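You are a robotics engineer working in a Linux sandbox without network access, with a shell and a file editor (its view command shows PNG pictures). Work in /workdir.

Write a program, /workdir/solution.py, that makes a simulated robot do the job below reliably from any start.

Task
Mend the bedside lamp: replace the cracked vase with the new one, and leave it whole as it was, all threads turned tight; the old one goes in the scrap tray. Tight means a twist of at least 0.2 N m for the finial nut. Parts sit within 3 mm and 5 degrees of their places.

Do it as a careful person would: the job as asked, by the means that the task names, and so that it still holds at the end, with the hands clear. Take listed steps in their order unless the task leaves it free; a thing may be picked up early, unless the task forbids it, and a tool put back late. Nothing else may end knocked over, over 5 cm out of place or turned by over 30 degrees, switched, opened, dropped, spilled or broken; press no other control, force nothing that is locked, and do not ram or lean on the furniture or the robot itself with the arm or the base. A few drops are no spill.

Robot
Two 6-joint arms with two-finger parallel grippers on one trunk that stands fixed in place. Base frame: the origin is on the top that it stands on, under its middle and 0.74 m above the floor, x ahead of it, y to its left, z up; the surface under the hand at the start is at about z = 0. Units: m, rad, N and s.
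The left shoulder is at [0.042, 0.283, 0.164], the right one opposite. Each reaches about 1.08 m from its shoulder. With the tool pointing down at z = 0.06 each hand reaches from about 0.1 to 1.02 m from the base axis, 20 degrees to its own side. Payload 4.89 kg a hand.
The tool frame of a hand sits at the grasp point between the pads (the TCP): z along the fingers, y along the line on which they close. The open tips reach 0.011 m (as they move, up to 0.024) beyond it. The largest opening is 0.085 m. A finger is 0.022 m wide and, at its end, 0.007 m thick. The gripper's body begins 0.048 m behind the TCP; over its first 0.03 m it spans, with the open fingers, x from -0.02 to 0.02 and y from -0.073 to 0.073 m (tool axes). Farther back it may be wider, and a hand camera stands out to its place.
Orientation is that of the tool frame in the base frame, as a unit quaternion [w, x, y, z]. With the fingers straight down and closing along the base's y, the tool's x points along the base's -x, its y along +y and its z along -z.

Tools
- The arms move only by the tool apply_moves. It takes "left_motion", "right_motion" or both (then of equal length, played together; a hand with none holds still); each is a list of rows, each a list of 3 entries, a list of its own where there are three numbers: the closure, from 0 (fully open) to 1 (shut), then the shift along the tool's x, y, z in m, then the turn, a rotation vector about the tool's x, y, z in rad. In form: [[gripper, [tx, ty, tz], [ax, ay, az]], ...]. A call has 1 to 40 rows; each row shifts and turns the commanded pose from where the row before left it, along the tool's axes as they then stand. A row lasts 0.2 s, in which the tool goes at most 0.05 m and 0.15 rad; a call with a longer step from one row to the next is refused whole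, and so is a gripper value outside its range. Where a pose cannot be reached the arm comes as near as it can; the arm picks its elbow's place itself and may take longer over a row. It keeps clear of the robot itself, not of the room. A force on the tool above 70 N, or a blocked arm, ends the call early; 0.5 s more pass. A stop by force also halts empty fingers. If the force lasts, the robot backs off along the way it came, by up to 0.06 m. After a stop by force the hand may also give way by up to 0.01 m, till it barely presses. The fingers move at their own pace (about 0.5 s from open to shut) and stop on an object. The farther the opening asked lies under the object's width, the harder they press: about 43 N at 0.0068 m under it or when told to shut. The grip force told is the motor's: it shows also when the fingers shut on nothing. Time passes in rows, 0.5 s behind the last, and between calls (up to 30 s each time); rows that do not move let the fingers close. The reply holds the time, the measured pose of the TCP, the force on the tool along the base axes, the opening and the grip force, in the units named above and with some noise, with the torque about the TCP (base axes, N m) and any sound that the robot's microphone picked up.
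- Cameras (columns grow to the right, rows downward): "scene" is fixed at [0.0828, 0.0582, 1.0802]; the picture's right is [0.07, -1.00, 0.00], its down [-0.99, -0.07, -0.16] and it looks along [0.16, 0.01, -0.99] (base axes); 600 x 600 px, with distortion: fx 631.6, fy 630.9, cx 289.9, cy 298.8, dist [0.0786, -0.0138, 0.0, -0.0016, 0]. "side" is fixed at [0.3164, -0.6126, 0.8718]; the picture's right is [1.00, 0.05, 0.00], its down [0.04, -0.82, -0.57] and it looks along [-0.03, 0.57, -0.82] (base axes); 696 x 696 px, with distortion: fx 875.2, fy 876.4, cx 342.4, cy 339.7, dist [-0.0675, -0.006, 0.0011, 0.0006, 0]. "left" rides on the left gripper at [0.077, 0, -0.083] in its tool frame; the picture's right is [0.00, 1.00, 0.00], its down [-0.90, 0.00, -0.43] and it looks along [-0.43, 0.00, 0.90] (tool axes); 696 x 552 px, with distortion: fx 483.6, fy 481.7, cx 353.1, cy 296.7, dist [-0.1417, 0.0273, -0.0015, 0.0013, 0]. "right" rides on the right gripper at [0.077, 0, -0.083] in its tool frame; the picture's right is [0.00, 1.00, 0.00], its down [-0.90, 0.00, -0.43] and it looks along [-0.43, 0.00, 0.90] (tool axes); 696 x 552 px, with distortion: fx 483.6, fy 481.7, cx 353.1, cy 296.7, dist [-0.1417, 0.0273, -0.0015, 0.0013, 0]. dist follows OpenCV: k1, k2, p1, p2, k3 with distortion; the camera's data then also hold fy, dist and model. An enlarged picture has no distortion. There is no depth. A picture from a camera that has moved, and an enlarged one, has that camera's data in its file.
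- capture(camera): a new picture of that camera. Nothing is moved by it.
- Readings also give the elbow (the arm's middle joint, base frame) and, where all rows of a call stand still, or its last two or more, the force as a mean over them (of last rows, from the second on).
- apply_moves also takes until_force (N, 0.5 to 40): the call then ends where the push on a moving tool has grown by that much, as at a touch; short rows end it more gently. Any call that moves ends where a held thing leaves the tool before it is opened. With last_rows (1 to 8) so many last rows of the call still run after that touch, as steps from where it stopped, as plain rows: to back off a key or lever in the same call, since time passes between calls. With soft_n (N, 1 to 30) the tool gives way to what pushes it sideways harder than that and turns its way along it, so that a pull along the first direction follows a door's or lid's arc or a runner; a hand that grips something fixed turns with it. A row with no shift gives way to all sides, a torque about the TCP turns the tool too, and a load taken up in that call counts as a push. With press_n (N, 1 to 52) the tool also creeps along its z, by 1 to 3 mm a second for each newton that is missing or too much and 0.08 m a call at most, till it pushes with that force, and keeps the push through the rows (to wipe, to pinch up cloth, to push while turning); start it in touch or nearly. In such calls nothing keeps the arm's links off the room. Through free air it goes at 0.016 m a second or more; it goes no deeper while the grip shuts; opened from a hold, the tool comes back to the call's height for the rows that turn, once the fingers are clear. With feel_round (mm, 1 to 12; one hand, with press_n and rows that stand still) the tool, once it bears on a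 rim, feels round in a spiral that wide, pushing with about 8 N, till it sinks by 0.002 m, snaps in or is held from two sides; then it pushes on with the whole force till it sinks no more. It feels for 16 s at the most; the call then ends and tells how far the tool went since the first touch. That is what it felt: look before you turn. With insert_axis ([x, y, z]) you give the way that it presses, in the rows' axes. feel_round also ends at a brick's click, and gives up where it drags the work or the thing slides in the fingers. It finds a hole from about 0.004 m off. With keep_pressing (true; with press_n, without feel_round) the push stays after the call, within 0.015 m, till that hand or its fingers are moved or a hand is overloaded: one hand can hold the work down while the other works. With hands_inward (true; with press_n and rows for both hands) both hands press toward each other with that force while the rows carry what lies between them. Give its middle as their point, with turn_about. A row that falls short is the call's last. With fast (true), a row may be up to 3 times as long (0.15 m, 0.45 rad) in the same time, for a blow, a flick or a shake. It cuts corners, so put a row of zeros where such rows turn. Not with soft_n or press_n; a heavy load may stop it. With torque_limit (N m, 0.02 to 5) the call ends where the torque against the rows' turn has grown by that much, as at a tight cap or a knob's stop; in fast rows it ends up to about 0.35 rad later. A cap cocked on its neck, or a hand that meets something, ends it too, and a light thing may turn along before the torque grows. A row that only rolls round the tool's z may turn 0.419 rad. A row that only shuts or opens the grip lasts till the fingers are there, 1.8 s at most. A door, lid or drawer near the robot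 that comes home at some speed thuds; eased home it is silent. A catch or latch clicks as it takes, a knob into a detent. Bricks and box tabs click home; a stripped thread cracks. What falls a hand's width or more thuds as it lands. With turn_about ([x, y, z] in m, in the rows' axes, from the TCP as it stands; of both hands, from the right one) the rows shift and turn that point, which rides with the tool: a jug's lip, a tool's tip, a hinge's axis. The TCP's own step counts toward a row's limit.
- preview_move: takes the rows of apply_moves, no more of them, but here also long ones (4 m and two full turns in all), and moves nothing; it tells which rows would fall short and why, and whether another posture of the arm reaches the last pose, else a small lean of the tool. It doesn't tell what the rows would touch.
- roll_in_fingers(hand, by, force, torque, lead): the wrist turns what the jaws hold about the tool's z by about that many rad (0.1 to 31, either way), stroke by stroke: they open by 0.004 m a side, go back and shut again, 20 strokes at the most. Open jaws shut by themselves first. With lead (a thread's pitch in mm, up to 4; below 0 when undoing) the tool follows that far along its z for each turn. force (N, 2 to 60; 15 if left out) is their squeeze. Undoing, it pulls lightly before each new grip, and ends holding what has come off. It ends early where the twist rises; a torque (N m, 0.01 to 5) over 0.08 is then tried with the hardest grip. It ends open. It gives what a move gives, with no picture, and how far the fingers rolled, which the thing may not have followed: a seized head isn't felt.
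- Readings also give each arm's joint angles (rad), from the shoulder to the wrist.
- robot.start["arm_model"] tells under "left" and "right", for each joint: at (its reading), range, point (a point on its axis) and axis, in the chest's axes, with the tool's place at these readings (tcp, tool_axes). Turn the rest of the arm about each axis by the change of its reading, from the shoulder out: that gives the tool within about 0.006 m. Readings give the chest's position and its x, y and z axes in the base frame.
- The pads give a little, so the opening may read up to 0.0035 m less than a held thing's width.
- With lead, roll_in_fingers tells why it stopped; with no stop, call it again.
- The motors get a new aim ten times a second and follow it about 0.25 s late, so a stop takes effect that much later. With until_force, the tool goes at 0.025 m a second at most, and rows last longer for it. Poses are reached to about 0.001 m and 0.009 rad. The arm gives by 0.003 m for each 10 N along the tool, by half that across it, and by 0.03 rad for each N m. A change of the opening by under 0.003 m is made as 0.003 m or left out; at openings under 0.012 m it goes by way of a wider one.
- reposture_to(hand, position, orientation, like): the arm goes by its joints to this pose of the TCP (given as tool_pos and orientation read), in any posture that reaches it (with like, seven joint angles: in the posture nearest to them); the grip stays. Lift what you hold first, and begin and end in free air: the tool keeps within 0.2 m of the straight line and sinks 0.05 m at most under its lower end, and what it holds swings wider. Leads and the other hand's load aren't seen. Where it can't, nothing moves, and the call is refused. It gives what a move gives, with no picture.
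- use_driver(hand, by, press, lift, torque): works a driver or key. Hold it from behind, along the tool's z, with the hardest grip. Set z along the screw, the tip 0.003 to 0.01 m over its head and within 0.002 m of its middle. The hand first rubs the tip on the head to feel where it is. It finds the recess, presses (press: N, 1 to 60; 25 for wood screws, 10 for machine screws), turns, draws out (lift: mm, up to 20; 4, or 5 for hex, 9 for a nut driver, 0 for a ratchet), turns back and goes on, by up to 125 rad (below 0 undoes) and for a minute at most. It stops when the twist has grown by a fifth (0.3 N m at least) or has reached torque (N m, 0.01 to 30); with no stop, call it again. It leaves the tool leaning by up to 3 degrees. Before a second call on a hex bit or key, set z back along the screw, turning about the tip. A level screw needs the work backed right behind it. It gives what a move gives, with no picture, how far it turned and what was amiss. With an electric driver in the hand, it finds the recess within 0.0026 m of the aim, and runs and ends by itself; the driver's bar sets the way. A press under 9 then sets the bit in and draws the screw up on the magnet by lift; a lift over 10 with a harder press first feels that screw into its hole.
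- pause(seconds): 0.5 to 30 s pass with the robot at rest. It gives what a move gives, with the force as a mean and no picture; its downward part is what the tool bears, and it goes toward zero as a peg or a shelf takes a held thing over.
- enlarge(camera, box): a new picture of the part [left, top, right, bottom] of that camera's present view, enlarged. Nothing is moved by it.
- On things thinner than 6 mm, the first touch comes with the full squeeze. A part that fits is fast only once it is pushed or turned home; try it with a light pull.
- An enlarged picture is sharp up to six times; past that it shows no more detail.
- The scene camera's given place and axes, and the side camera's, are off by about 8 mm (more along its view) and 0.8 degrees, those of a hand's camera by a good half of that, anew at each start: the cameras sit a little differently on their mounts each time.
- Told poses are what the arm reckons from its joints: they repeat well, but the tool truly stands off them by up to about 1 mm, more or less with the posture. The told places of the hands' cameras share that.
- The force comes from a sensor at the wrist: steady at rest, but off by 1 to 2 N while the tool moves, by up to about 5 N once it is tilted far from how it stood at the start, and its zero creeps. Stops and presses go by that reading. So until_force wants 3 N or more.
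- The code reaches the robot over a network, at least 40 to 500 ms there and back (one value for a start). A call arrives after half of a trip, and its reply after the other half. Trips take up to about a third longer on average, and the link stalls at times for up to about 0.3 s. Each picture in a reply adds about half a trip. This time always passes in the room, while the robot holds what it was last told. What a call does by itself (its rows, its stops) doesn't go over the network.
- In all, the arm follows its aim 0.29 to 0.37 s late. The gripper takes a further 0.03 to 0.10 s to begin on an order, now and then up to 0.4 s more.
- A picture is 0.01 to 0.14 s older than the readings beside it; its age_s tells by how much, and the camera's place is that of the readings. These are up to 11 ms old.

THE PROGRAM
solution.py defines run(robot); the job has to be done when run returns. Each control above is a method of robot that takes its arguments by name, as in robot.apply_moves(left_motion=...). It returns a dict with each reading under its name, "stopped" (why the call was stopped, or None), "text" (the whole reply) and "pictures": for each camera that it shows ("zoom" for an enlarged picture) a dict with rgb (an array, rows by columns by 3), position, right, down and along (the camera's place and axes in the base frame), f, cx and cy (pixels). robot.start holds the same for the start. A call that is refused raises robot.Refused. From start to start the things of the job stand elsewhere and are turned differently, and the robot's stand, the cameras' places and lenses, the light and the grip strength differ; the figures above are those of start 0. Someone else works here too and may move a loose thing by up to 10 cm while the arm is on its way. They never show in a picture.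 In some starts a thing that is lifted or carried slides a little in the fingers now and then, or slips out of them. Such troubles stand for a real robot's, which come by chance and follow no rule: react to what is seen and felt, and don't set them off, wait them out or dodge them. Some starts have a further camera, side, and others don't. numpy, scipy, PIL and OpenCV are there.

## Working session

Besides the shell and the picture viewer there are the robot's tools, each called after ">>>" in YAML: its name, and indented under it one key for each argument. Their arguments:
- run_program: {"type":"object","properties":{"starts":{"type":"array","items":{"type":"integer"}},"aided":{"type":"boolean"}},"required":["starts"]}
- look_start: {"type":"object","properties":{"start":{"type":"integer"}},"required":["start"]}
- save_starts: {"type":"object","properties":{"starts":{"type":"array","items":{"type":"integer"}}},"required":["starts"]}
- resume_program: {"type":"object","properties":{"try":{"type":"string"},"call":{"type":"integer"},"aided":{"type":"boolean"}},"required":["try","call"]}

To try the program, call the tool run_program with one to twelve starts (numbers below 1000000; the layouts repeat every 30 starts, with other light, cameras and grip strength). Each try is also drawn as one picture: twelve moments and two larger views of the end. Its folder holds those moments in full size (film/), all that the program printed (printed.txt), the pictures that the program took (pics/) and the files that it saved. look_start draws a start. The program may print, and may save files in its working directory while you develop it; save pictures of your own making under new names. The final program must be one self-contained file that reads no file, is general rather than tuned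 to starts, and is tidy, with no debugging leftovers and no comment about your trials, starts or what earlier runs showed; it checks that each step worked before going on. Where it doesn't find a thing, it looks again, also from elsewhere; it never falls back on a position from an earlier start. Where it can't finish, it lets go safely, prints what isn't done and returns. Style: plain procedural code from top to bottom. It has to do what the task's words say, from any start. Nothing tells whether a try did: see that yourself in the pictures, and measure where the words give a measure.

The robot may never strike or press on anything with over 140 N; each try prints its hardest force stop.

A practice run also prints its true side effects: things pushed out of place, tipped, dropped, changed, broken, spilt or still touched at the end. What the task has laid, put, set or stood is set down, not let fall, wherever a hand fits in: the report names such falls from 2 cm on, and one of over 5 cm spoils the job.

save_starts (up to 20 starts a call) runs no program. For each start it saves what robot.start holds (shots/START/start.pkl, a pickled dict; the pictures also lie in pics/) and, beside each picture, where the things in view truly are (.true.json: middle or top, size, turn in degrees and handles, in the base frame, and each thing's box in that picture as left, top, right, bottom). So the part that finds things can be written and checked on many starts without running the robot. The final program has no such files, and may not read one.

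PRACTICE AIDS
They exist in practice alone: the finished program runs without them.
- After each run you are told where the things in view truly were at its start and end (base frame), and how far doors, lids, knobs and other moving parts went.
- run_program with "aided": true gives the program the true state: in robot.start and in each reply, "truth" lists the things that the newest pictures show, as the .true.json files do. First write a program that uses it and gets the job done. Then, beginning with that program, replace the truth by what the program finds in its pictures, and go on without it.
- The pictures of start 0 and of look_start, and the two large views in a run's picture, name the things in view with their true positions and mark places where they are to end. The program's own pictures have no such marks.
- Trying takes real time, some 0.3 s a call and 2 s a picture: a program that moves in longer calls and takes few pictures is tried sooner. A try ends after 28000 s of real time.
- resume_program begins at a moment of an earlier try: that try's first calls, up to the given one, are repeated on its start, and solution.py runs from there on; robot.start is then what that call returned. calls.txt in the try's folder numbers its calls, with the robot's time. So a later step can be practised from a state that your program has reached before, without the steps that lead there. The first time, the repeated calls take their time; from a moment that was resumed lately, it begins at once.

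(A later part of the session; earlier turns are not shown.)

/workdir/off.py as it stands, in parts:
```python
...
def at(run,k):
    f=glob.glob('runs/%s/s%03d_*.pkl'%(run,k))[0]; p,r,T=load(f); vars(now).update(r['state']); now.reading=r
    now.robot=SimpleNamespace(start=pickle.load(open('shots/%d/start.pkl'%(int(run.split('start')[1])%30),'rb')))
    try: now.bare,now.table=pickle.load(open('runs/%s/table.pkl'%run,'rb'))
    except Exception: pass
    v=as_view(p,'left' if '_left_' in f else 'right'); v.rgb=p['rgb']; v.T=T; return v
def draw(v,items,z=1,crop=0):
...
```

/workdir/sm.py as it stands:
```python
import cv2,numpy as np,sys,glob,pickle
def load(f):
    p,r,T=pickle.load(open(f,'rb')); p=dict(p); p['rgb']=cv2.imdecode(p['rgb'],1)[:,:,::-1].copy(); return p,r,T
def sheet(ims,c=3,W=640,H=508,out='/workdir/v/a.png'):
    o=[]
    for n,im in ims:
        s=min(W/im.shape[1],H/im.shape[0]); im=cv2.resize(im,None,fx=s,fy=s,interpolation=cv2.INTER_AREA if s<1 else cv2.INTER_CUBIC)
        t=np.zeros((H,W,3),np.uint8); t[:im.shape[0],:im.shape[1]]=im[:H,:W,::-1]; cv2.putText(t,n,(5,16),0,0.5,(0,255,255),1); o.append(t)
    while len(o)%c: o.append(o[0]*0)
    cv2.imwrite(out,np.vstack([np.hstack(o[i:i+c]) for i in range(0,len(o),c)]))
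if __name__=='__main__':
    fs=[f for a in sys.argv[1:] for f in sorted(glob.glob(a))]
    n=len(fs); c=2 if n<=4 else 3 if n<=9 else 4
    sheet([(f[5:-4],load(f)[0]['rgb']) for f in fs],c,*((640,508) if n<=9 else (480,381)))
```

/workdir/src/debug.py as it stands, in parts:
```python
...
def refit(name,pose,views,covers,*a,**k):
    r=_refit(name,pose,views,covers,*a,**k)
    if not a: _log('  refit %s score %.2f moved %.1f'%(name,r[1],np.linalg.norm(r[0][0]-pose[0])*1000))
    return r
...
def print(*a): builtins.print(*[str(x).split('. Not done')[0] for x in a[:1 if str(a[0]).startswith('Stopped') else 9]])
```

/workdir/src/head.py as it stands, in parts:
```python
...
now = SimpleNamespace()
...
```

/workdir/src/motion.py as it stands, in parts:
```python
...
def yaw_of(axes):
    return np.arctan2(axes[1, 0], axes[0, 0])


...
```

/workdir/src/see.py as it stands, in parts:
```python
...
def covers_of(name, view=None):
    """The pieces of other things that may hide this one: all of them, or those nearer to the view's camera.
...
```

>>> run_program:
  starts: [10,11,12,13,14,15,16,17,18,19,20,21]
  aided: true

```text
start 10: the program ran to its end; ended at 295 s after 199 calls; force stops 0; side effects: none; picture: runs/021_start10/film.png
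truly, at the start (base frame, m): new vase middle [0.278, 0.301, 0.043], turned 132.0 degrees; opal diffuser middle [0.325, 0.1, 0.158], turned -90.0 degrees; pleated bedside shade middle [0.325, 0.1, 0.161], turned -90.0 degrees; finial nut middle [0.325, 0.1, 0.224], turned -90.0 degrees; cracked vase middle [0.325, 0.1, 0.067], turned -90.0 degrees; old scrap top [0.327, -0.165, 0.004], turned -63.0 degrees; leaflet middle [0.603, 0.048, 0.133], turned -85.0 degrees
truly, at the end (base frame, m): new vase middle [0.278, 0.301, 0.043], turned 132.0 degrees; opal diffuser middle [0.325, 0.099, 0.158], turned -93.0 degrees; pleated bedside shade middle [0.325, 0.101, 0.161], turned -98.0 degrees; finial nut middle [0.318, 0.131, 0.193], turned 32.0 degrees; cracked vase middle [0.325, 0.1, 0.067], turned -90.0 degrees; old scrap top [0.327, -0.165, 0.004], turned -63.0 degrees
Stopped: the finial did not get to its place
cpu 6 DROP:finial@130 set_aside-no:finial@130 give_up_hold:finial@130 on_rod-no:finial@137 take_from_ring:()@140 give_up_hold:finial@153 on_rod-no:finial@158 take_from_ring:()@161 give_up_hold:finial@175 on_rod-no:finial@180 take_from_ring:()@183 give_up_hold:finial@195 on_rod-no:finial@200 take_from_ring:()@203 give_up_hold:finial@218 on_rod-no:finial@223 take_from_ring:()@226 give_up_hold:finial@241 o

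start 11: the program ran to its end; ended at 259 s after 153 calls; force stops 0; side effects: none; picture: runs/021_start11/film.png
truly, at the start (base frame, m): new vase middle [0.081, 0.197, 0.043], turned 154.0 degrees; brass vase cap middle [0.275, 0.1, 0.116], turned -90.0 degrees; opal diffuser middle [0.275, 0.1, 0.158], turned -90.0 degrees; pleated bedside shade middle [0.275, 0.1, 0.161], turned -90.0 degrees; finial nut middle [0.275, 0.1, 0.224], turned -90.0 degrees; cracked vase middle [0.275, 0.1, 0.067], turned -90.0 degrees; old scrap top [0.395, -0.23, 0.004], turned -88.0 degrees; leaflet middle [0.562, 0.097, 0.133], turned -82.0 degrees
truly, at the end (base frame, m): new vase middle [0.081, 0.197, 0.043], turned 154.0 degrees; opal diffuser middle [0.275, 0.1, 0.158], turned -89.0 degrees; pleated bedside shade middle [0.274, 0.105, 0.184], turned -84.0 degrees; finial nut middle [0.147, -0.001, 0.015], turned 57.0 degrees; cracked vase middle [0.275, 0.1, 0.067], turned -90.0 degrees; old scrap top [0.395, -0.23, 0.004], turned -88.0 degrees; weighted lamp foot middle [0.275, 0.1, 0.109], turned -90.0 degrees; scrap tray middle [0.395, -0.23, 0.015], turned -88.0 degrees; leaflet middle [0.562, 0.097, 0.133], turned -82.0 degrees
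Stopped: RECOVERED
cpu 13 DROP:finial@147 set_aside-no:finial@147 give_up_hold:finial@147 on_rod-no:finial@155 take_from_ring:()@158 moved:finial@189 seen_in_place-no:finial@191 set_aside-no:finial@191 restage:('finial',)@197 give_up_hold:finial@212 restage:('finial',)@222 moved:finial@255 moved:shade@258

start 12: the program ran to its end; ended at 179 s after 114 calls; force stops 0; side effects: none; picture: runs/021_start12/film.png
truly, at the start (base frame, m): new vase middle [0.178, 0.27, 0.043], turned -169.0 degrees; opal diffuser middle [0.325, 0.05, 0.158], turned -90.0 degrees; pleated bedside shade middle [0.325, 0.05, 0.161], turned -90.0 degrees; finial nut middle [0.325, 0.05, 0.224], turned -90.0 degrees; old scrap top [0.327, -0.291, 0.004], turned -116.0 degrees; leaflet middle [0.565, 0.012, 0.133], turned -82.0 degrees
truly, at the end (base frame, m): new vase middle [0.178, 0.27, 0.043], turned -169.0 degrees; opal diffuser middle [0.324, 0.05, 0.158], turned -91.0 degrees; pleated bedside shade middle [0.325, 0.049, 0.161], turned -90.0 degrees; finial nut middle [0.38, -0.12, 0.015], turned -52.0 degrees; cracked vase middle [0.325, 0.05, 0.067], turned -90.0 degrees; old scrap top [0.327, -0.291, 0.004], turned -116.0 degrees; scrap tray middle [0.327, -0.291, 0.015], turned -116.0 degrees; weighted lamp foot middle [0.325, 0.05, 0.109], turned -90.0 degrees; leaflet middle [0.567, 0.012, 0.133], turned -82.0 degrees
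Stopped: RECOVERED
cpu 8 heard:thud@133 DROP:finial@133 set_aside-no:finial@133 give_up_hold:finial@133 on_rod-no:finial@140 restage:('finial',)@152

start 13: the program ran to its end; ended at 241 s after 169 calls; force stops 0; side effects: none; picture: runs/021_start13/film.png
truly, at the start (base frame, m): new vase middle [0.26, 0.239, 0.043], turned 126.0 degrees; opal diffuser middle [0.275, 0.1, 0.158], turned -90.0 degrees; pleated bedside shade middle [0.275, 0.1, 0.161], turned -90.0 degrees; finial nut middle [0.275, 0.1, 0.224], turned -90.0 degrees; cracked vase middle [0.275, 0.1, 0.067], turned -90.0 degrees; old scrap top [0.39, -0.225, 0.004], turned -95.0 degrees; leaflet middle [0.535, 0.126, 0.133], turned -76.0 degrees; scrap tray middle [0.39, -0.225, 0.015], turned -95.0 degrees
truly, at the end (base frame, m): new vase middle [0.26, 0.239, 0.043], turned 126.0 degrees; brass vase cap middle [0.16, -0.021, 0.007], turned -101.0 degrees; opal diffuser middle [0.36, -0.04, 0.035], turned -154.0 degrees; pleated bedside shade middle [-0.001, 0.219, 0.048], turned -90.0 degrees; finial nut middle [0.12, 0.181, 0.015], turned -128.0 degrees; cracked vase middle [0.275, 0.1, 0.067], turned -90.0 degrees; old scrap top [0.39, -0.225, 0.004], turned -95.0 degrees; weighted lamp foot middle [0.275, 0.1, 0.109], turned -90.0 degrees; scrap tray middle [0.39, -0.225, 0.015], turned -95.0 degrees; leaflet middle [0.535, 0.126, 0.133], turned -76.0 degrees
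Stopped: RECOVERED
cpu 14 heard:thud, thud@206 DROP:cap@206 set_aside-no:cap@206 give_up_hold:cap@206 on_rod-no:cap@210 restage:('cap',)@217 slid:cap@231

start 14: the program ran to its end; ended at 416 s after 230 calls; force stops 0; side effects: old globe on the floor; picture: runs/021_start14/film.png
truly, at the start (base frame, m): new vase middle [0.178, 0.206, 0.043], turned -145.0 degrees; opal diffuser middle [0.275, 0.05, 0.158], turned -90.0 degrees; pleated bedside shade middle [0.275, 0.05, 0.161], turned -90.0 degrees; finial nut middle [0.275, 0.05, 0.224], turned -90.0 degrees; cracked vase middle [0.275, 0.05, 0.067], turned -90.0 degrees; old scrap top [0.315, -0.182, 0.004], turned -123.0 degrees; leaflet middle [0.565, 0.016, 0.133], turned -98.0 degrees; scrap tray middle [0.315, -0.182, 0.015], turned -123.0 degrees
truly, at the end (base frame, m): new vase middle [0.178, 0.206, 0.043], turned -145.0 degrees; brass vase cap middle [0.099, 0.121, 0.007], turned -45.0 degrees; opal diffuser middle [-1.53, 1.152, -0.717], turned -104.0 degrees; pleated bedside shade middle [0.48, -0.359, 0.048], turned -150.0 degrees; finial nut middle [0.121, 0.02, 0.015], turned -151.0 degrees; cracked vase middle [0.275, 0.05, 0.067], turned -90.0 degrees; old scrap top [0.315, -0.182, 0.004], turned -123.0 degrees; weighted lamp foot middle [0.275, 0.05, 0.109], turned -90.0 degrees; scrap tray middle [0.315, -0.182, 0.015], turned -123.0 degrees
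Stopped: RECOVERED
cpu 52 heard:thud, thud, thud, thud@200 DROP:diffuser@200 set_aside-no:diffuser@200 give_up_hold:diffuser@200 moved:diffuser@202 on_rod-no:diffuser@205 restage:('diffuser',)@277 call_in_left:()@277 restage:('diffuser',)@368

start 15: the program ran to its end; ended at 545 s after 284 calls; force stops 0; side effects: none; picture: runs/021_start15/film.png
truly, at the start (base frame, m): new vase middle [0.248, 0.228, 0.043], turned 86.0 degrees; brass vase cap middle [0.275, 0.1, 0.116], turned -90.0 degrees; opal diffuser middle [0.275, 0.1, 0.158], turned -90.0 degrees; pleated bedside shade middle [0.275, 0.1, 0.161], turned -90.0 degrees; finial nut middle [0.275, 0.1, 0.224], turned -90.0 degrees; cracked vase middle [0.275, 0.1, 0.067], turned -90.0 degrees; old scrap top [0.255, -0.164, 0.004], turned -60.0 degrees; leaflet middle [0.564, 0.109, 0.133], turned -85.0 degrees
truly, at the end (base frame, m): new vase middle [0.248, 0.228, 0.043], turned 86.0 degrees; brass vase cap middle [0.16, -0.019, 0.007], turned -28.0 degrees; opal diffuser middle [0.385, -0.035, 0.035], turned -43.0 degrees; pleated bedside shade middle [0.521, -0.279, 0.048], turned -150.0 degrees; finial nut middle [0.119, 0.181, 0.015], turned -141.0 degrees; cracked vase middle [0.256, -0.165, 0.047], turned -170.0 degrees; old scrap top [0.252, -0.167, 0.004], turned -58.0 degrees; scrap tray middle [0.252, -0.167, 0.015], turned -58.0 degrees; weighted lamp foot middle [0.275, 0.1, 0.109], turned -90.0 degrees; leaflet middle [0.564, 0.109, 0.133], turned -85.0 degrees
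Stopped: RECOVERED
cpu 84 heard:thud@263 moved:diffuser@263 moved:tray@263 DROP:old vase@263 scrap-no:old vase@263 give_up_hold:old vase@263 on_rod-no:old vase@269 restage:('old vase',)@282 moved:old vase@321 moved:old vase@321 seen_in_place-no:old vase@369 seen_in_place-no:old vase@400 seen_in_place-no:old vase@430 seen_in_place-no:old vase@459 seen_in_place-no:old vase@489

start 16: the program ran to its end; ended at 297 s after 181 calls; force stops 0; side effects: none; picture: runs/021_start16/film.png
truly, at the start (base frame, m): new vase middle [0.141, 0.214, 0.043], turned 99.0 degrees; opal diffuser middle [0.275, 0.1, 0.158], turned -90.0 degrees; pleated bedside shade middle [0.275, 0.1, 0.161], turned -90.0 degrees; finial nut middle [0.275, 0.1, 0.224], turned -90.0 degrees; cracked vase middle [0.275, 0.1, 0.067], turned -90.0 degrees; old scrap top [0.288, -0.148, 0.004], turned -87.0 degrees; leaflet middle [0.491, 0.021, 0.133], turned -88.0 degrees; weighted lamp foot middle [0.275, 0.1, 0.109], turned -90.0 degrees; scrap tray middle [0.288, -0.148, 0.015], turned -87.0 degrees
truly, at the end (base frame, m): new vase middle [0.141, 0.214, 0.043], turned 99.0 degrees; opal diffuser middle [0.275, 0.1, 0.158], turned -90.0 degrees; pleated bedside shade middle [0.275, 0.1, 0.161], turned -90.0 degrees; finial nut middle [0.142, 0.005, 0.012], turned 66.0 degrees; cracked vase middle [0.275, 0.1, 0.067], turned -90.0 degrees; old scrap top [0.288, -0.148, 0.004], turned -87.0 degrees; weighted lamp foot middle [0.275, 0.1, 0.109], turned -90.0 degrees; scrap tray middle [0.288, -0.148, 0.015], turned -87.0 degrees; leaflet middle [0.491, 0.021, 0.133], turned -88.0 degrees
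Stopped: RECOVERED
cpu 40 heard:thud@123 DROP:finial@123 set_aside-no:finial@123 give_up_hold:finial@123 moved:finial@125 restage:('finial',)@140 moved:finial@167 set_aside-no:finial@168 restage:('finial',)@178 slid:finial@214 set_aside-no:finial@222 restage:('finial',)@229 set_aside-no:finial@266 restage:('finial',)@273

start 17: the program ran to its end; ended at 540 s after 359 calls; force stops 0; side effects: none; picture: runs/021_start17/film.png
truly, at the start (base frame, m): new vase middle [0.255, 0.227, 0.043], turned -142.0 degrees; brass vase cap middle [0.275, 0.1, 0.116], turned -90.0 degrees; opal diffuser middle [0.275, 0.1, 0.158], turned -90.0 degrees; pleated bedside shade middle [0.275, 0.1, 0.161], turned -90.0 degrees; finial nut middle [0.275, 0.1, 0.224], turned -90.0 degrees; cracked vase middle [0.275, 0.1, 0.067], turned -90.0 degrees; old scrap top [0.353, -0.204, 0.004], turned -94.0 degrees; leaflet middle [0.528, 0.148, 0.133], turned -90.0 degrees
truly, at the end (base frame, m): new vase middle [0.255, 0.227, 0.043], turned -142.0 degrees; brass vase cap middle [0.341, -0.04, 0.007], turned -95.0 degrees; opal diffuser middle [0.12, 0.031, 0.035], turned 26.0 degrees; pleated bedside shade middle [0.54, -0.18, 0.048], turned -150.0 degrees; finial nut middle [0.12, 0.18, 0.015], turned -124.0 degrees; cracked vase middle [0.081, 0.1, 0.026], turned 25.0 degrees; old scrap top [0.353, -0.204, 0.004], turned -94.0 degrees; weighted lamp foot middle [0.275, 0.1, 0.109], turned -90.0 degrees
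Stopped: the old vase could not be picked up
cpu 91 heard:thud@234 moved:diffuser@234 DROP:old vase@234 scrap-no:old vase@234 give_up_hold:old vase@234 restage:('old vase',)@249 moved:diffuser@275 set_aside-no:old vase@283 restage:('old vase',)@289 set_aside-no:old vase@321 restage:('old vase',)@328 set_aside-no:old vase@355 restage:('old vase',)@362 set_aside-no:old vase@391 restage:('old vase',)@399 set_aside-no:old vase@432 restage:('old vase',)

start 18: the program ran to its end; ended at 369 s after 211 calls; force stops 0; side effects: none; picture: runs/021_start18/film.png
truly, at the start (base frame, m): new vase middle [0.176, 0.193, 0.043], turned -137.0 degrees; opal diffuser middle [0.325, 0.1, 0.158], turned -90.0 degrees; pleated bedside shade middle [0.325, 0.1, 0.161], turned -90.0 degrees; finial nut middle [0.325, 0.1, 0.224], turned -90.0 degrees; cracked vase middle [0.325, 0.1, 0.067], turned -90.0 degrees; old scrap top [0.367, -0.214, 0.004], turned -56.0 degrees; leaflet middle [0.568, 0.128, 0.133], turned -101.0 degrees; scrap tray middle [0.367, -0.214, 0.015], turned -56.0 degrees; weighted lamp foot middle [0.325, 0.1, 0.109], turned -90.0 degrees
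truly, at the end (base frame, m): new vase middle [0.176, 0.193, 0.043], turned -137.0 degrees; brass vase cap middle [0.502, -0.098, 0.007], turned -111.0 degrees; opal diffuser middle [0.36, -0.039, 0.035], turned -138.0 degrees; pleated bedside shade middle [0.32, 0.32, 0.048], turned -90.0 degrees; finial nut middle [0.18, -0.028, 0.015], turned -144.0 degrees; cracked vase middle [0.37, -0.214, 0.047], turned -120.0 degrees; old scrap top [0.367, -0.214, 0.004], turned -56.0 degrees; scrap tray middle [0.367, -0.214, 0.015], turned -56.0 degrees; weighted lamp foot middle [0.325, 0.1, 0.109], turned -90.0 degrees
Stopped: RECOVERED
cpu 32 moved:leaflet@229 moved:cap@235 heard:thud@259 moved:finial@259 DROP:old vase@259 scrap-no:old vase@259 give_up_hold:old vase@259 restage:('old vase',)@276 moved:old vase@314

start 19: the program ran to its end; ended at 201 s after 134 calls; force stops 0; side effects: none; picture: runs/021_start19/film.png
truly, at the start (base frame, m): new vase middle [0.394, 0.014, 0.043], turned 61.0 degrees; brass vase cap middle [0.275, 0.0, 0.116], turned -90.0 degrees; opal diffuser middle [0.275, 0.0, 0.158], turned -90.0 degrees; pleated bedside shade middle [0.275, 0.0, 0.161], turned -90.0 degrees; finial nut middle [0.275, 0.0, 0.224], turned -90.0 degrees; cracked vase middle [0.275, 0.0, 0.067], turned -90.0 degrees; old scrap top [0.409, -0.284, 0.004], turned -94.0 degrees; leaflet middle [0.565, 0.065, 0.133], turned -90.0 degrees; weighted lamp foot middle [0.275, 0.0, 0.109], turned -90.0 degrees
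truly, at the end (base frame, m): new vase middle [0.394, 0.014, 0.043], turned 61.0 degrees; brass vase cap middle [0.275, 0.0, 0.116], turned -90.0 degrees; opal diffuser middle [0.275, -0.001, 0.158], turned -90.0 degrees; pleated bedside shade middle [0.275, -0.001, 0.161], turned -90.0 degrees; finial nut middle [0.139, 0.095, 0.015], turned 174.0 degrees; cracked vase middle [0.275, 0.0, 0.067], turned -90.0 degrees; old scrap top [0.409, -0.284, 0.004], turned -94.0 degrees; weighted lamp foot middle [0.275, 0.0, 0.109], turned -90.0 degrees; leaflet middle [0.565, 0.064, 0.133], turned -90.0 degrees
Stopped: RECOVERED
cpu 16 heard:thud@124 DROP:finial@124 set_aside-no:finial@124 give_up_hold:finial@124 restage:('finial',)@136 moved:finial@159 set_aside-no:finial@161 restage:('finial',)@166 moved:finial@198

start 20: the program ran to its end; ended at 227 s after 141 calls; force stops 0; side effects: none; picture: runs/021_start20/film.png
truly, at the start (base frame, m): new vase middle [0.228, 0.226, 0.043], turned -22.0 degrees; opal diffuser middle [0.275, 0.1, 0.158], turned -90.0 degrees; pleated bedside shade middle [0.275, 0.1, 0.161], turned -90.0 degrees; finial nut middle [0.275, 0.1, 0.224], turned -90.0 degrees; old scrap top [0.257, -0.205, 0.004], turned -82.0 degrees; leaflet middle [0.567, 0.2, 0.133], turned -85.0 degrees
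truly, at the end (base frame, m): new vase middle [0.228, 0.226, 0.043], turned -22.0 degrees; opal diffuser middle [0.275, 0.1, 0.158], turned -90.0 degrees; pleated bedside shade middle [0.276, 0.101, 0.161], turned -83.0 degrees; finial nut middle [0.403, -0.045, 0.015], turned 22.0 degrees; cracked vase middle [0.275, 0.1, 0.067], turned -90.0 degrees; old scrap top [0.257, -0.205, 0.004], turned -82.0 degrees; scrap tray middle [0.257, -0.205, 0.015], turned -82.0 degrees; weighted lamp foot middle [0.275, 0.1, 0.109], turned -90.0 degrees; leaflet middle [0.567, 0.2, 0.133], turned -85.0 degrees
Stopped: RECOVERED
cpu 17 heard:thud@128 DROP:finial@128 set_aside-no:finial@128 give_up_hold:finial@128 on_rod-no:finial@135 restage:('finial',)@146 moved:shade@156 set_aside-no:finial@179 restage:('finial',)@185 moved:finial@223

start 21: the program ran to its end; ended at 353 s after 221 calls; force stops 0; side effects: none; picture: runs/021_start21/film.png
truly, at the start (base frame, m): new vase middle [0.115, 0.166, 0.043], turned -45.0 degrees; brass vase cap middle [0.275, 0.1, 0.116], turned -90.0 degrees; opal diffuser middle [0.275, 0.1, 0.158], turned -90.0 degrees; pleated bedside shade middle [0.275, 0.1, 0.161], turned -90.0 degrees; finial nut middle [0.275, 0.1, 0.224], turned -90.0 degrees; cracked vase middle [0.275, 0.1, 0.067], turned -90.0 degrees; old scrap top [0.257, -0.141, 0.004], turned -109.0 degrees; leaflet middle [0.52, 0.194, 0.133], turned -104.0 degrees
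truly, at the end (base frame, m): new vase middle [0.115, 0.166, 0.043], turned -45.0 degrees; brass vase cap middle [0.321, -0.02, 0.007], turned -92.0 degrees; opal diffuser middle [0.22, 0.26, 0.035], turned -78.0 degrees; pleated bedside shade middle [0.52, -0.259, 0.048], turned -150.0 degrees; finial nut middle [0.44, -0.1, 0.015], turned -174.0 degrees; cracked vase middle [0.258, -0.142, 0.047], turned -152.0 degrees; old scrap top [0.252, -0.152, 0.004], turned -105.0 degrees; scrap tray middle [0.252, -0.152, 0.015], turned -105.0 degrees; weighted lamp foot middle [0.275, 0.1, 0.109], turned -90.0 degrees; leaflet middle [0.52, 0.194, 0.133], turned -104.0 degrees
Stopped: RECOVERED
cpu 37 heard:thud@251 moved:tray@251 DROP:old vase@251 scrap-no:old vase@251 give_up_hold:old vase@251 on_rod-no:old vase@256 restage:('old vase',)@270 moved:old vase@305
```

```bash
cd /workdir && cat > lg.sh <<'E'
#!/bin/sh
# lg.sh run from to [all]
if [ -n "$4" ]; then F="NOMATCH"; else F="route\|  #\| view[0-9]* #\|  refit"; fi
awk -v a=$2 -v b=$3 '$1>=a && $1<=b' runs/$1/log.txt | grep -v "$F" | cut -c1-${W:-150}
E
chmod +x lg.sh; ./lg.sh 021_start10 137 160 1; echo; ./lg.sh 021_start11 186 260
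```

```text
 137.3     #78 r [0.3247, 0.0236, 0.3832, 1.566, 0.445] F[-0.4, -2.0, -0.8] T-0.01 w0.0852 
 137.3     view11 #79
 137.3     rod finial ev 0.33 match 0.46 dz 3.9
 137.3   on_rod finial view11 -> None
 137.3  route [0.3424, 0.1416, 0.2929, 1.1685, -0.4] -> [0.29]
 140.4    #81 r [0.3424, 0.1413, 0.2928, 1.1712, -0.3953] F[0.7, 0.8, 1.2] T-0.04 w0.0852 
 140.4    view12 #82
 140.4  > take_from_ring finial
 140.4   route [0.317, 0.1263, 0.293, 1.8675, 0.0] -> [0.29]
 143.1     #84 r [0.3172, 0.1264, 0.2937, 1.869, -0.0048] F[0.4, -0.2, 0.4] T-0.05 w0.0364 
 143.1   approach right ([0.317, 0.1263, 0.213, 1.8675, 0.0]) -> [0.317, 0.1263, 0.213, 1.8675, 0.0]
 145.9     #85 r [0.3171, 0.1265, 0.2475, 1.8674, 0.0008] F[0.3, -0.3, 0.7] T-0.02 w0.0364 
 146.9     #86 r [0.3171, 0.1265, 0.2476, 1.8674, 0.0008] F[0.7, -0.5, 0.5] T-0.02 w0.0364 
 151.1     #87 r [0.3171, 0.1265, 0.2188, 1.8674, 0.0036] F[0.0, -0.4, 1.6] T-0.01 w0.0368 STOP[stopped in row 18 (right hand): the force on the tool 
 151.1   lower right 0.035 -> True
 152.6     #88 r [0.3168, 0.1269, 0.2208, 1.8674, 0.0064] F[-1.4, 0.5, 5.2] T-0.05 w0.0240 
 153.6    #89 r [0.3168, 0.1259, 0.2377, 1.8646, -0.002] F[0.1, -0.5, 0.1] T-0.02 w0.0000 STOP[stopped in row 2 (right hand): the held thing left the 
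 153.6  still_held right -> False err [-1.2, -1.1, 17.9] tilt 59
 153.6  > give_up_hold right
 155.2     #90 r [0.3169, 0.1259, 0.2378, 1.8646, -0.002] F[0.0, -0.6, 0.4] T-0.01 w0.0852 
 156.6     #92 r [0.3169, 0.1259, 0.3179, 1.8646, -0.0008] F[0.2, -0.7, -0.4] T-0.03 w0.0852 
 156.6   route [0.3247, 0.0237, 0.383, 1.5685, 0.45] -> [0.38]
 158.6     #94 r [0.3251, 0.0248, 0.3827, 1.567, 0.4491] F[-0.2, -1.7, -0.8] T-0.01 w0.0848 
 158.6     view13 #95
 158.6     rod finial ev 0.37 match 0.58 dz 3.8
 158.6   on_rod finial view13 -> None
 158.6  route [0.3424, 0.1416, 0.2929, 1.1685, -0.4] -> [0.29]

 188.2   lower right 0.030 -> True
 189.8   !! MOVED finial [0.36, -0.06, 0.018] -> [0.364, -0.046, 0.015] tilt 0
 191.6   seen_in_place finial (view15) -> False err [-4.1, -13.8, 0.0] tilt 0
 191.6  set_aside  -> False
 191.6  > locate right finial
 193.8   recognise finial (view16) -> ([0.3649, -0.0459, 0.0],ax[0.0, 0.0, 1.0])
 197.6   recognise finial (view16,view17) -> ([0.3649, -0.0458, 0.0],ax[0.0, 0.0, 1.0])
 197.6   inspect right finial -> view16 err [0.9, 0.2, 0.0] tilt 0
 197.6  locate  -> view16 err [0.9, 0.2, 0.0] tilt 0
 197.6  > restage right finial view16
 202.8   approach right ([0.3649, -0.0458, 0.025, 1.0472, 0.0],[0.3634, -0.0484, 0.027, 1.0472, 0.25],[0.3623, -0.0503, 0.0275, 1.0472, 0.45],..40) ->
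 202.8   seen_in_place finial (view16,view18) -> True err [1.0, 0.2, 0.0] tilt 0
 207.5   seen_in_place finial (view16,view18,view19) -> True err [0.9, 0.1, 0.0] tilt 0
 212.8   still_held right -> False err [-37.4, 24.9, 47.4] tilt 125
 212.8   > give_up_hold right
 216.5  restage  -> False
 216.5  > locate right finial
 218.4   recognise finial (view20) -> ([0.3943, -0.0628, 0.0217],ax[0.46, -0.59, -0.67])
 222.0   recognise finial (view20,view21) -> ([0.3939, -0.0631, 0.0217],ax[0.49, -0.56, -0.67])
 222.0   inspect right finial -> view20 err [-0.4, -0.3, -0.3] tilt 125
 222.0  locate  -> view20 err [-0.4, -0.3, -0.3] tilt 125
 222.0  > restage right finial view20
 227.4   approach right ([0.405, -0.0746, 0.0268, 2.3629, 0.7],[0.4032, -0.0729, 0.0275, 2.3629, 0.45],[0.4009, -0.0742, 0.0275, 1.8393, 0.45],..53) -
 227.4   seen_in_place finial (view20,view22) -> True err [-0.0, 0.0, -0.3] tilt 125
 232.0   seen_in_place finial (view20,view22,view23) -> True err [-0.0, -0.0, -0.3] tilt 125
 240.2   still_held right -> True err [2.2, -0.1, -1.9] tilt 125
 240.2   > set_aside finial right
 248.8    still_held right -> True err [-1.9, -1.4, 2.9] tilt 13
 253.7    lower right 0.030 -> True
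 255.2    !! MOVED finial [0.14, 0.001, 0.023] -> [0.147, -0.001, 0.015] tilt 0
 256.8    seen_in_place finial (view26) -> True err [0.2, -0.5, -0.0] tilt 0
 258.6 !! MOVED shade [0.275, 0.1, 0.161] -> [0.274, 0.107, 0.185] tilt 14
```

```bash
cd /workdir && ./lg.sh 021_start17 245 330; echo; ./lg.sh 021_start18 215 240 1
```

```text
 249.4    recognise old vase (view28,view29) -> ([0.2163, 0.02, 0.0289],ax[-0.73, 0.68, -0.03])
 249.4    inspect right old vase -> view28 err [-1.0, -1.2, 1.7] tilt 95
 249.4   locate  -> view28 err [-1.0, -1.2, 1.7] tilt 95
 249.4   > restage right old vase view28
 249.4    approach right () -> None
 249.4    approach right () -> None
 259.7    approach right ([0.2065, 0.0289, 0.0421, -0.745, -0.6]) -> [0.2065, 0.0289, 0.0421, -0.745, -0.6]
 259.7    seen_in_place old vase (view28,view30) -> True err [-0.6, -0.5, 1.7] tilt 95
 264.0    seen_in_place old vase (view28,view30,view31) -> True err [-0.3, -0.4, 1.7] tilt 95
 267.8    still_held right -> True err [0.4, -0.1, 0.9] tilt 95
 267.8    > set_aside old vase right
 275.5     !! MOVED diffuser [0.112, 0.028, 0.035] -> [0.12, 0.031, 0.035] tilt 0
 275.5     still_held right -> True err [-0.6, 1.3, 0.7] tilt 90
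 280.7     lower right 0.030 -> True
 283.2    set_aside  -> False
 283.2   restage  -> False
 283.2   > locate right old vase
 285.0    recognise old vase (view34) -> ([0.0606, 0.1344, 0.0289],ax[0.46, -0.89, -0.03])
 289.8    recognise old vase (view34,view35) -> ([0.0605, 0.1344, 0.0289],ax[0.47, -0.88, -0.03])
 289.8    inspect right old vase -> view34 err [-0.8, -0.2, 1.7] tilt 95
 289.8   locate  -> view34 err [-0.8, -0.2, 1.7] tilt 95
 289.8   > restage right old vase view34
 302.1    approach right ([0.0822, 0.093, 0.0377, -1.082, -0.6],[0.0758, 0.105, 0.0377, 2.0596, -0.6],[0.0766, 0.1036, 0.0386, -1.082, 0.45],..4) -> [
 302.1    seen_in_place old vase (view34,view36) -> True err [-0.9, -0.1, 1.7] tilt 95
 306.2    seen_in_place old vase (view34,view36,view37) -> True err [-0.7, -0.1, 1.7] tilt 95
 311.5    still_held right -> True err [-0.4, 0.3, 1.7] tilt 94
 311.5    > set_aside old vase right
 313.9     still_held right -> True err [0.1, 0.8, 1.5] tilt 93
 318.9     lower right 0.030 -> True
 321.3    set_aside  -> False
 321.3   restage  -> False
 321.3   > locate right old vase
 323.1    recognise old vase (view40) -> ([0.0601, 0.1358, 0.0376],ax[0.47, -0.85, -0.23])
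 328.0    recognise old vase (view40,view41) -> ([0.06, 0.1362, 0.0289],ax[0.48, -0.88, -0.03])
 328.0    inspect right old vase -> view40 err [-0.6, -1.0, 1.7] tilt 95
 328.0   locate  -> view40 err [-0.6, -1.0, 1.7] tilt 95
 328.0   > restage right old vase view40

 215.6     #120 r [0.3232, 0.0968, 0.1337, 1.0704, 0.4452] F[-0.1, 0.1, -2.6] T0.01 w0.0753 
 216.7     #121 r [0.3234, 0.0966, 0.1349, 1.07, 0.4556] F[-0.3, 0.1, -2.9] T0.01 w0.0753 
 217.8     #122 r [0.324, 0.0954, 0.1344, 1.0631, 0.4468] F[-0.3, 0.1, -2.9] T0.0 w0.0753 
 218.9     #123 r [0.324, 0.0954, 0.1344, 1.0631, 0.4468] F[0.0, 0.3, -2.9] T0.01 w0.0753 
 220.7     #124 r [0.3238, 0.0958, 0.1351, 1.0626, 0.4546] F[-0.1, -0.1, -0.6] T0.03 w0.0413 
 222.1    #125 r [0.3235, 0.0958, 0.1544, 1.0627, 0.4502] F[0.1, 0.3, -4.1] T0.01 w0.0413 
 224.0    #126 r [0.3237, 0.0951, 0.2759, 1.0618, 0.448] F[0.2, 0.6, -3.9] T0.0 w0.0413 
 224.0    view22 #127
 224.0  still_held right -> True err [0.6, -0.2, -0.2] tilt 1
 224.0  > set_aside cap
 224.0   route [0.4964, -0.1023, 0.0712, 0.5799, 0.4534] -> [0.28, 0.28, 0.07]
 229.2     #129 r [0.4987, -0.1009, 0.0706, 0.5845, 0.4568] F[0.1, 0.6, -3.5] T0.0 w0.0402 
 229.2   !! MOVED leaflet [0.568, 0.128, 0.133] -> [0.595, 0.127, 0.133] tilt 0
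 229.2     view23 #130
 229.2   still_held right -> True err [-0.7, -1.4, -1.5] tilt 25
 231.9     #131 r [0.4964, -0.1023, 0.0415, 0.5859, 0.4573] F[-0.2, 0.6, -2.6] T0.03 w0.0402 
 234.0     #132 r [0.4962, -0.1023, 0.0331, 0.5782, 0.452] F[0.4, 0.4, -2.2] T0.03 w0.0402 STOP[stopped in row 7 (right hand): the force on the tool c
 234.0   lower right 0.030 -> True
 235.5     #133 r [0.4962, -0.1023, 0.0331, 0.5782, 0.452] F[0.5, 0.5, -2.7] T0.01 w0.0749 
 235.5   !! MOVED cap [0.5, -0.099, 0.015] -> [0.502, -0.098, 0.007] tilt 0
 237.2     #135 r [0.4666, -0.1222, 0.1046, 0.5755, 0.4576] F[0.2, 0.6, -3.3] T0.0 w0.0749 
 237.2     view24 #136
 237.2     refit cap score 0.88 moved 2.2
 237.2   seen_in_place cap (view24) -> True err [-0.4, -0.7, 0.0] tilt 0
 237.2 > bring old vase scrap
 237.2  > take_from_rod old vase
 237.2   route [0.2983, 0.0501, 0.118, 1.0666, 0.68] -> [0.12, 0.12]
```

```bash
cd /workdir && W=230 ./lg.sh 021_start17 289 303 1; W=170 ./lg.sh 021_start15 315 402;  W=170 ./lg.sh 021_start16 195 300; cat > t25.py <<'E'
from off import *
ims=[]
v=at('021_start18',22); print(now.things['leaflet'][0],np.degrees(yaw_of(now.things['leaflet'][1])),v.T['leaflet'])
for k in (1,2,3,23):
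    w=at('021_start18',k); at('021_start18',22); ims.append((str(k),draw(w,[('leaflet',now.things['leaflet'])])))
for k in (11,12):
    w=at('021_start10',k); ims.append((str(k),w.rgb)); print(w.T['finial'])
sheet(ims)
E
python3 t25.py
```

```text
 289.8      #188 r [0.1346, 0.0609, 0.131, 2.575, 0.5487] F[0.0, 0.0, -0.5] T0.0 w0.0852 
 289.8      view35 #189
 289.8    recognise old vase (view34,view35) -> ([0.0605, 0.1344, 0.0289],ax[0.47, -0.88, -0.03])
 289.8      refit old vase score 0.60 moved 0.2
 289.8    inspect right old vase -> view34 err [-0.8, -0.2, 1.7] tilt 95
 289.8   locate  -> view34 err [-0.8, -0.2, 1.7] tilt 95
 289.8   > restage right old vase view34
 289.8    route [0.1034, 0.0531, 0.1037, -1.082, -0.6] -> None
 289.8    route [0.0546, 0.1449, 0.1037, 2.0596, -0.6] -> [0.1, 0.1, 0.1]
 302.1      #191 r [0.0553, 0.1449, 0.1037, 2.0586, -0.6066] F[-1.0, 1.2, 1.5] T0.03 w0.0852 
 302.1    approach right ([0.0822, 0.093, 0.0377, -1.082, -0.6],[0.0758, 0.105, 0.0377, 2.0596, -0.6],[0.0766, 0.1036, 0.0386, -1.082, 0.45],..4) -> [0.0758, 0.105, 0.0377, 2.0596, -0.6]
 302.1      view36 #192
 302.1      refit old vase score 0.80 moved 0.8
 302.1    seen_in_place old vase (view34,view36) -> True err [-0.9, -0.1, 1.7] tilt 95
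 319.6     lower right 0.030 -> True
 321.1     !! MOVED old vase [-0.003, 0.178, 0.046] -> [0.01, 0.195, 0.044] tilt 6
 321.1     !! MOVED old vase [0.01, 0.195, 0.044] -> [0.008, 0.191, 0.043] tilt 3
 322.7     seen_in_place old vase (view35) -> True err [-0.8, -2.3, -0.5] tilt 0
 322.7   > locate right old vase
 326.5    recognise old vase (view36) -> ([0.0108, 0.1896, 0.0],ax[0.0, 0.0, 1.0])
 332.9    !! MOVED old vase [0.01, 0.191, 0.043] -> [-0.017, 0.254, 0.043] tilt 0
 332.9    recognise old vase (view36,view37) -> None
 345.6    recognise old vase (view38) -> ([-0.0165, 0.2535, 0.0],ax[0.0, 0.0, 1.0])
 348.6    recognise old vase (view39) -> ([-0.0165, 0.2536, 0.0],ax[0.0, 0.0, 1.0])
 357.6    recognise old vase (view39,view40) -> ([-0.0164, 0.2537, 0.0],ax[0.0, 0.0, 1.0])
 357.6    inspect right old vase -> view39 err [0.6, -0.3, -0.5] tilt 0
 357.6   locate  -> view39 err [0.6, -0.3, -0.5] tilt 0
 364.5   approach right ([-0.0114, 0.2499, 0.0318, 2.4848, 0.68],[-0.0108, 0.2509, 0.0318, 2.6848, 0.68]) -> [-0.0114, 0.2499, 0.0318, 2.4848, 0.68]
 364.5   seen_in_place old vase (view39,view41) -> True err [0.6, -0.3, -0.5] tilt 0
 369.2   seen_in_place old vase (view39,view41,view42) -> False err [0.6, -0.3, -0.5] tilt 0
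 371.0   > locate right old vase
 378.5    recognise old vase (view43) -> ([-0.0163, 0.2537, 0.0],ax[0.0, 0.0, 1.0])
 388.4    recognise old vase (view43,view44) -> ([-0.0163, 0.2537, 0.0],ax[0.0, 0.0, 1.0])
 388.4    inspect right old vase -> view43 err [0.7, -0.3, -0.5] tilt 0
 388.4   locate  -> view43 err [0.7, -0.3, -0.5] tilt 0
 395.5   approach right ([-0.0113, 0.2499, 0.0318, 2.4846, 0.68],[-0.0106, 0.2509, 0.0318, 2.6846, 0.68]) -> [-0.0113, 0.2499, 0.0318, 2.4846, 0.68]
 395.5   seen_in_place old vase (view43,view45) -> True err [0.8, -0.3, -0.5] tilt 0
 400.3   seen_in_place old vase (view43,view45,view46) -> False err [0.8, -0.3, -0.5] tilt 0
 195.3   seen_in_place finial (view19,view21,view22) -> True err [-0.2, -0.3, -0.3] tilt 125
 200.9   still_held right -> True err [-1.2, 2.1, -1.0] tilt 125
 200.9   > set_aside finial right
 214.6    still_held right -> True err [1.3, -1.6, -3.1] tilt 83 SLID [-5.5  0.6  4.6]
 219.4    lower right 0.030 -> True
 220.7    !! MOVED finial [0.139, 0.021, 0.014] -> [0.135, 0.022, 0.014] tilt 84
 222.0   set_aside  -> False
 222.0  restage  -> False
 222.0  > locate right finial
 226.1   recognise finial (view25) -> ([0.1275, 0.0356, 0.0135],ax[0.45, -0.89, 0.0])
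 229.7   recognise finial (view25,view26) -> ([0.1346, 0.0178, 0.0217],ax[-0.23, 0.71, -0.67])
 229.7   inspect right finial -> view25 err [-3.6, 6.3, -2.3] tilt 84
 229.7  locate  -> view25 err [-3.6, 6.3, -2.3] tilt 84
 229.7  > restage right finial view25
 240.8   approach right ([0.1322, 0.0255, 0.0264, -0.7577, 0.0],[0.1333, 0.0221, 0.0272, -1.2813, -0.3],[0.1322, 0.0255, 0.0264, -1.8049, 0.0],..17) -> [0.1333, 0.0221, 0
 240.8   seen_in_place finial (view25,view27) -> True err [-4.3, 7.6, -2.3] tilt 84
 245.0   seen_in_place finial (view25,view27,view28) -> True err [-4.5, 7.7, -2.3] tilt 84
 251.3   still_held right -> True err [-4.2, 6.5, -2.2] tilt 85
 251.3   > set_aside finial right
 259.4    still_held right -> True err [5.9, -4.7, 3.8] tilt 127
 264.2    lower right 0.030 -> True
 266.7   set_aside  -> False
 266.7  restage  -> False
 266.7  > locate right finial
 270.9   recognise finial (view31) -> ([0.1597, 0.0027, 0.0],ax[0.0, 0.0, 1.0])
 273.3   recognise finial (view31,view32) -> ([0.159, 0.0034, 0.0],ax[0.0, 0.0, 1.0])
 273.3   inspect right finial -> view31 err [2.0, -1.3, 3.0] tilt 125
 273.3  locate  -> view31 err [2.0, -1.3, 3.0] tilt 125
 273.3  > restage right finial view31
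 277.8   approach right ([0.159, 0.0037, 0.025, 1.0472, 0.0],[0.1575, 0.0011, 0.027, 1.0472, 0.25],[0.159, 0.0007, 0.027, 1.5708, 0.25],..11) -> [0.159, 0.0037, 0.025, 1.
 277.8   seen_in_place finial (view31,view33) -> True err [3.5, -2.5, 3.0] tilt 125
 281.9   seen_in_place finial (view31,view33,view34) -> True err [3.4, -2.4, 3.0] tilt 125
 285.9   still_held right -> True err [3.0, -0.3, 2.8] tilt 137
 285.9   > set_aside finial right
 288.1    still_held right -> True err [2.9, 1.4, 3.0] tilt 137
 293.0    lower right 0.030 -> True
 294.3    !! MOVED finial [0.137, -0.001, 0.012] -> [0.142, 0.005, 0.012] tilt 125
 295.4    seen_in_place finial (view37) -> True err [3.9, 0.0, 3.0] tilt 125
[0.589 0.226 0.   ] -11.262590096436334 {'name': 'leaflet', 'centre': [0.568, 0.128, 0.133], 'size': [0.42, 0.193, 0.265], 'yaw': -101.0, 'tilt': 0, 'foot_top_z': [0.0, 0.265]}
{'name': 'finial nut', 'centre': [0.315, 0.131, 0.195], 'size': [0.027, 0.027, 0.03], 'yaw': 46.0, 'tilt': 53, 'foot_top_z': [0.171, 0.219]}
{'name': 'finial nut', 'centre': [0.315, 0.131, 0.195], 'size': [0.027, 0.027, 0.03], 'yaw': 46.0, 'tilt': 53, 'foot_top_z': [0.171, 0.219]}
```

View /workdir/v/a.png

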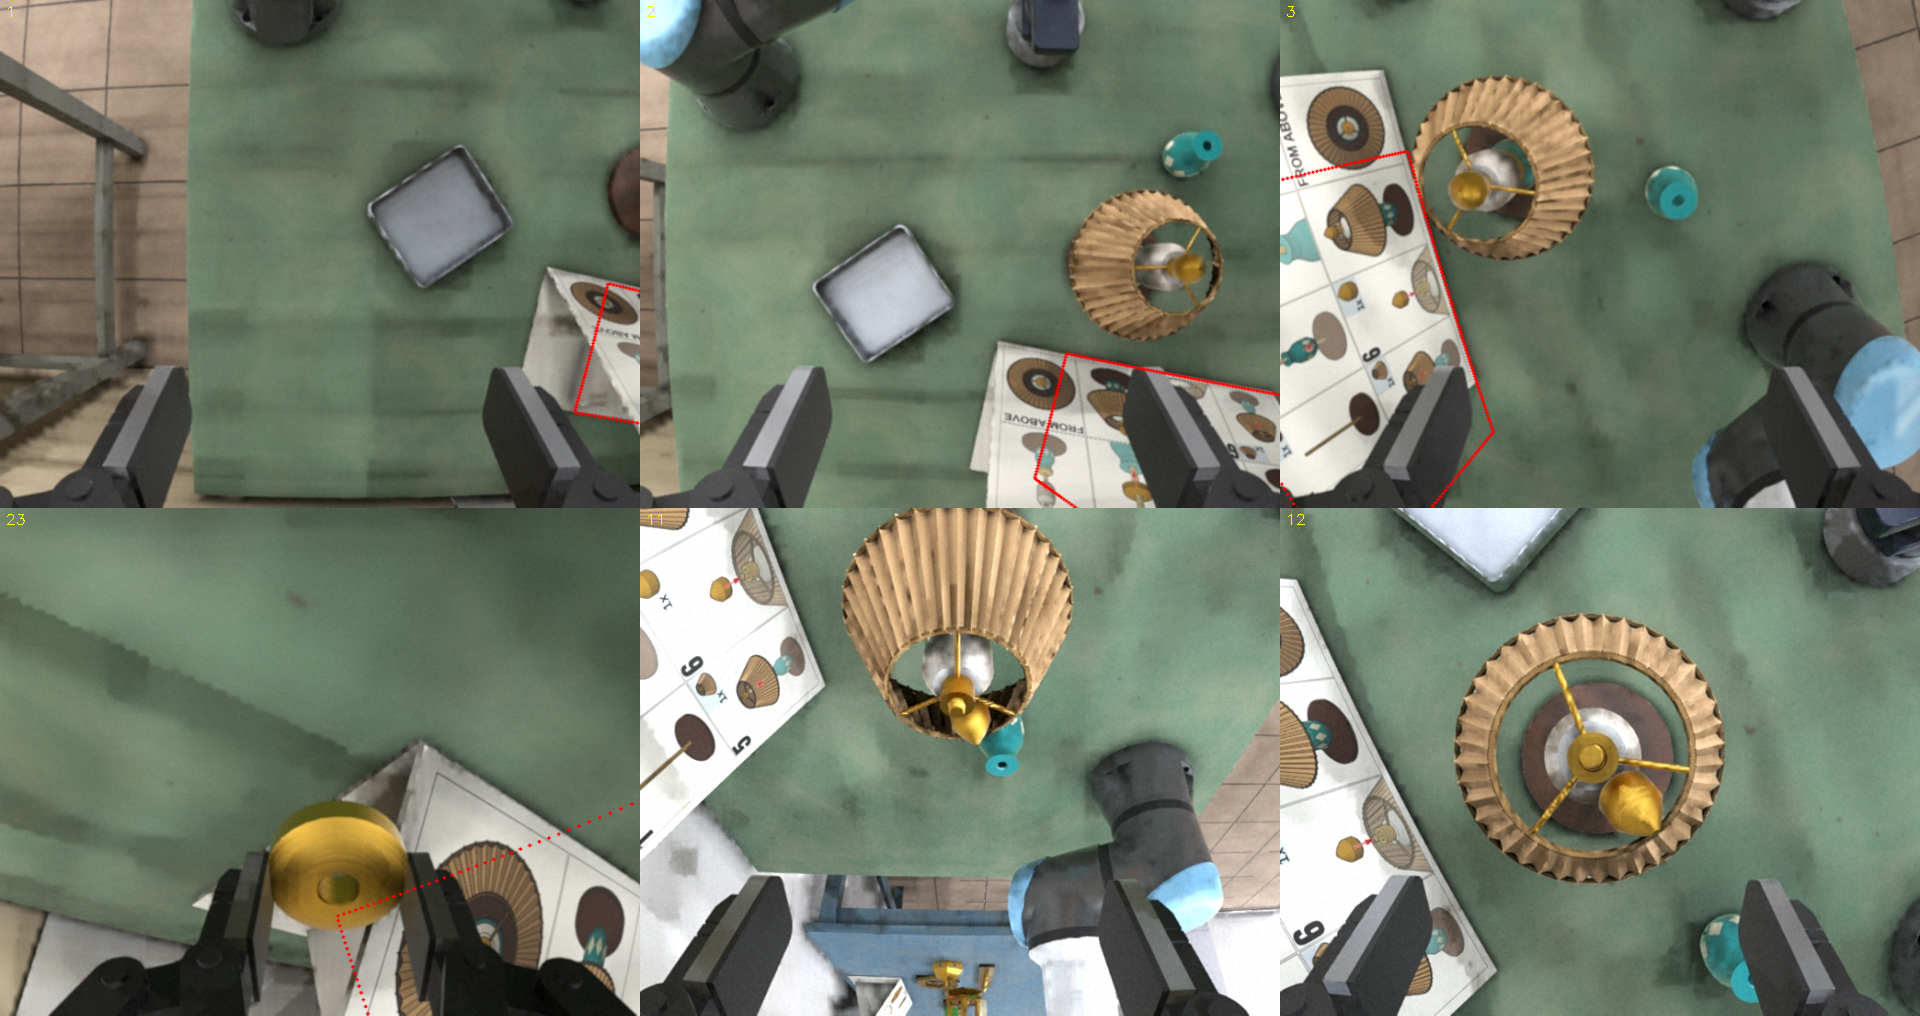

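```bash
cd /workdir && cat > t26.py <<'E'
from off import *
ims=[]
for k,k2 in ((25,27),(26,27),(31,33),(32,33)):
    w=at('021_start16',k); at('021_start16',k2); ims.append((str(k),draw(w,[('finial',now.things['finial'])],3,200))); print(w.T['finial'])
for k in (41,42):
    w=at('021_start15',k); n='old vase'; p,s=refit(n,now.things[n],[w],covers_of(n,w)); print(s,p[0]-now.things[n][0]); ims.append((str(k),draw(w,[(n,now.things[n]),(n,p)])))
sheet(ims)
E
python3 t26.py
```

```text
{'name': 'finial nut', 'centre': [0.135, 0.022, 0.014], 'size': [0.027, 0.027, 0.03], 'yaw': -156.0, 'tilt': 84, 'foot_top_z': [-0.005, 0.033]}
{'name': 'finial nut', 'centre': [0.135, 0.022, 0.014], 'size': [0.027, 0.027, 0.03], 'yaw': -156.0, 'tilt': 84, 'foot_top_z': [-0.005, 0.033]}
{'name': 'finial nut', 'centre': [0.157, 0.005, 0.012], 'size': [0.027, 0.027, 0.03], 'yaw': 52.0, 'tilt': 125, 'foot_top_z': [-0.01, 0.033]}
{'name': 'finial nut', 'centre': [0.157, 0.005, 0.012], 'size': [0.027, 0.027, 0.03], 'yaw': 52.0, 'tilt': 125, 'foot_top_z': [-0.01, 0.033]}
0.4481873261851407 [-0.001  0.001  0.   ]
0.49833289200279507 [-0.006  0.006  0.   ]
```

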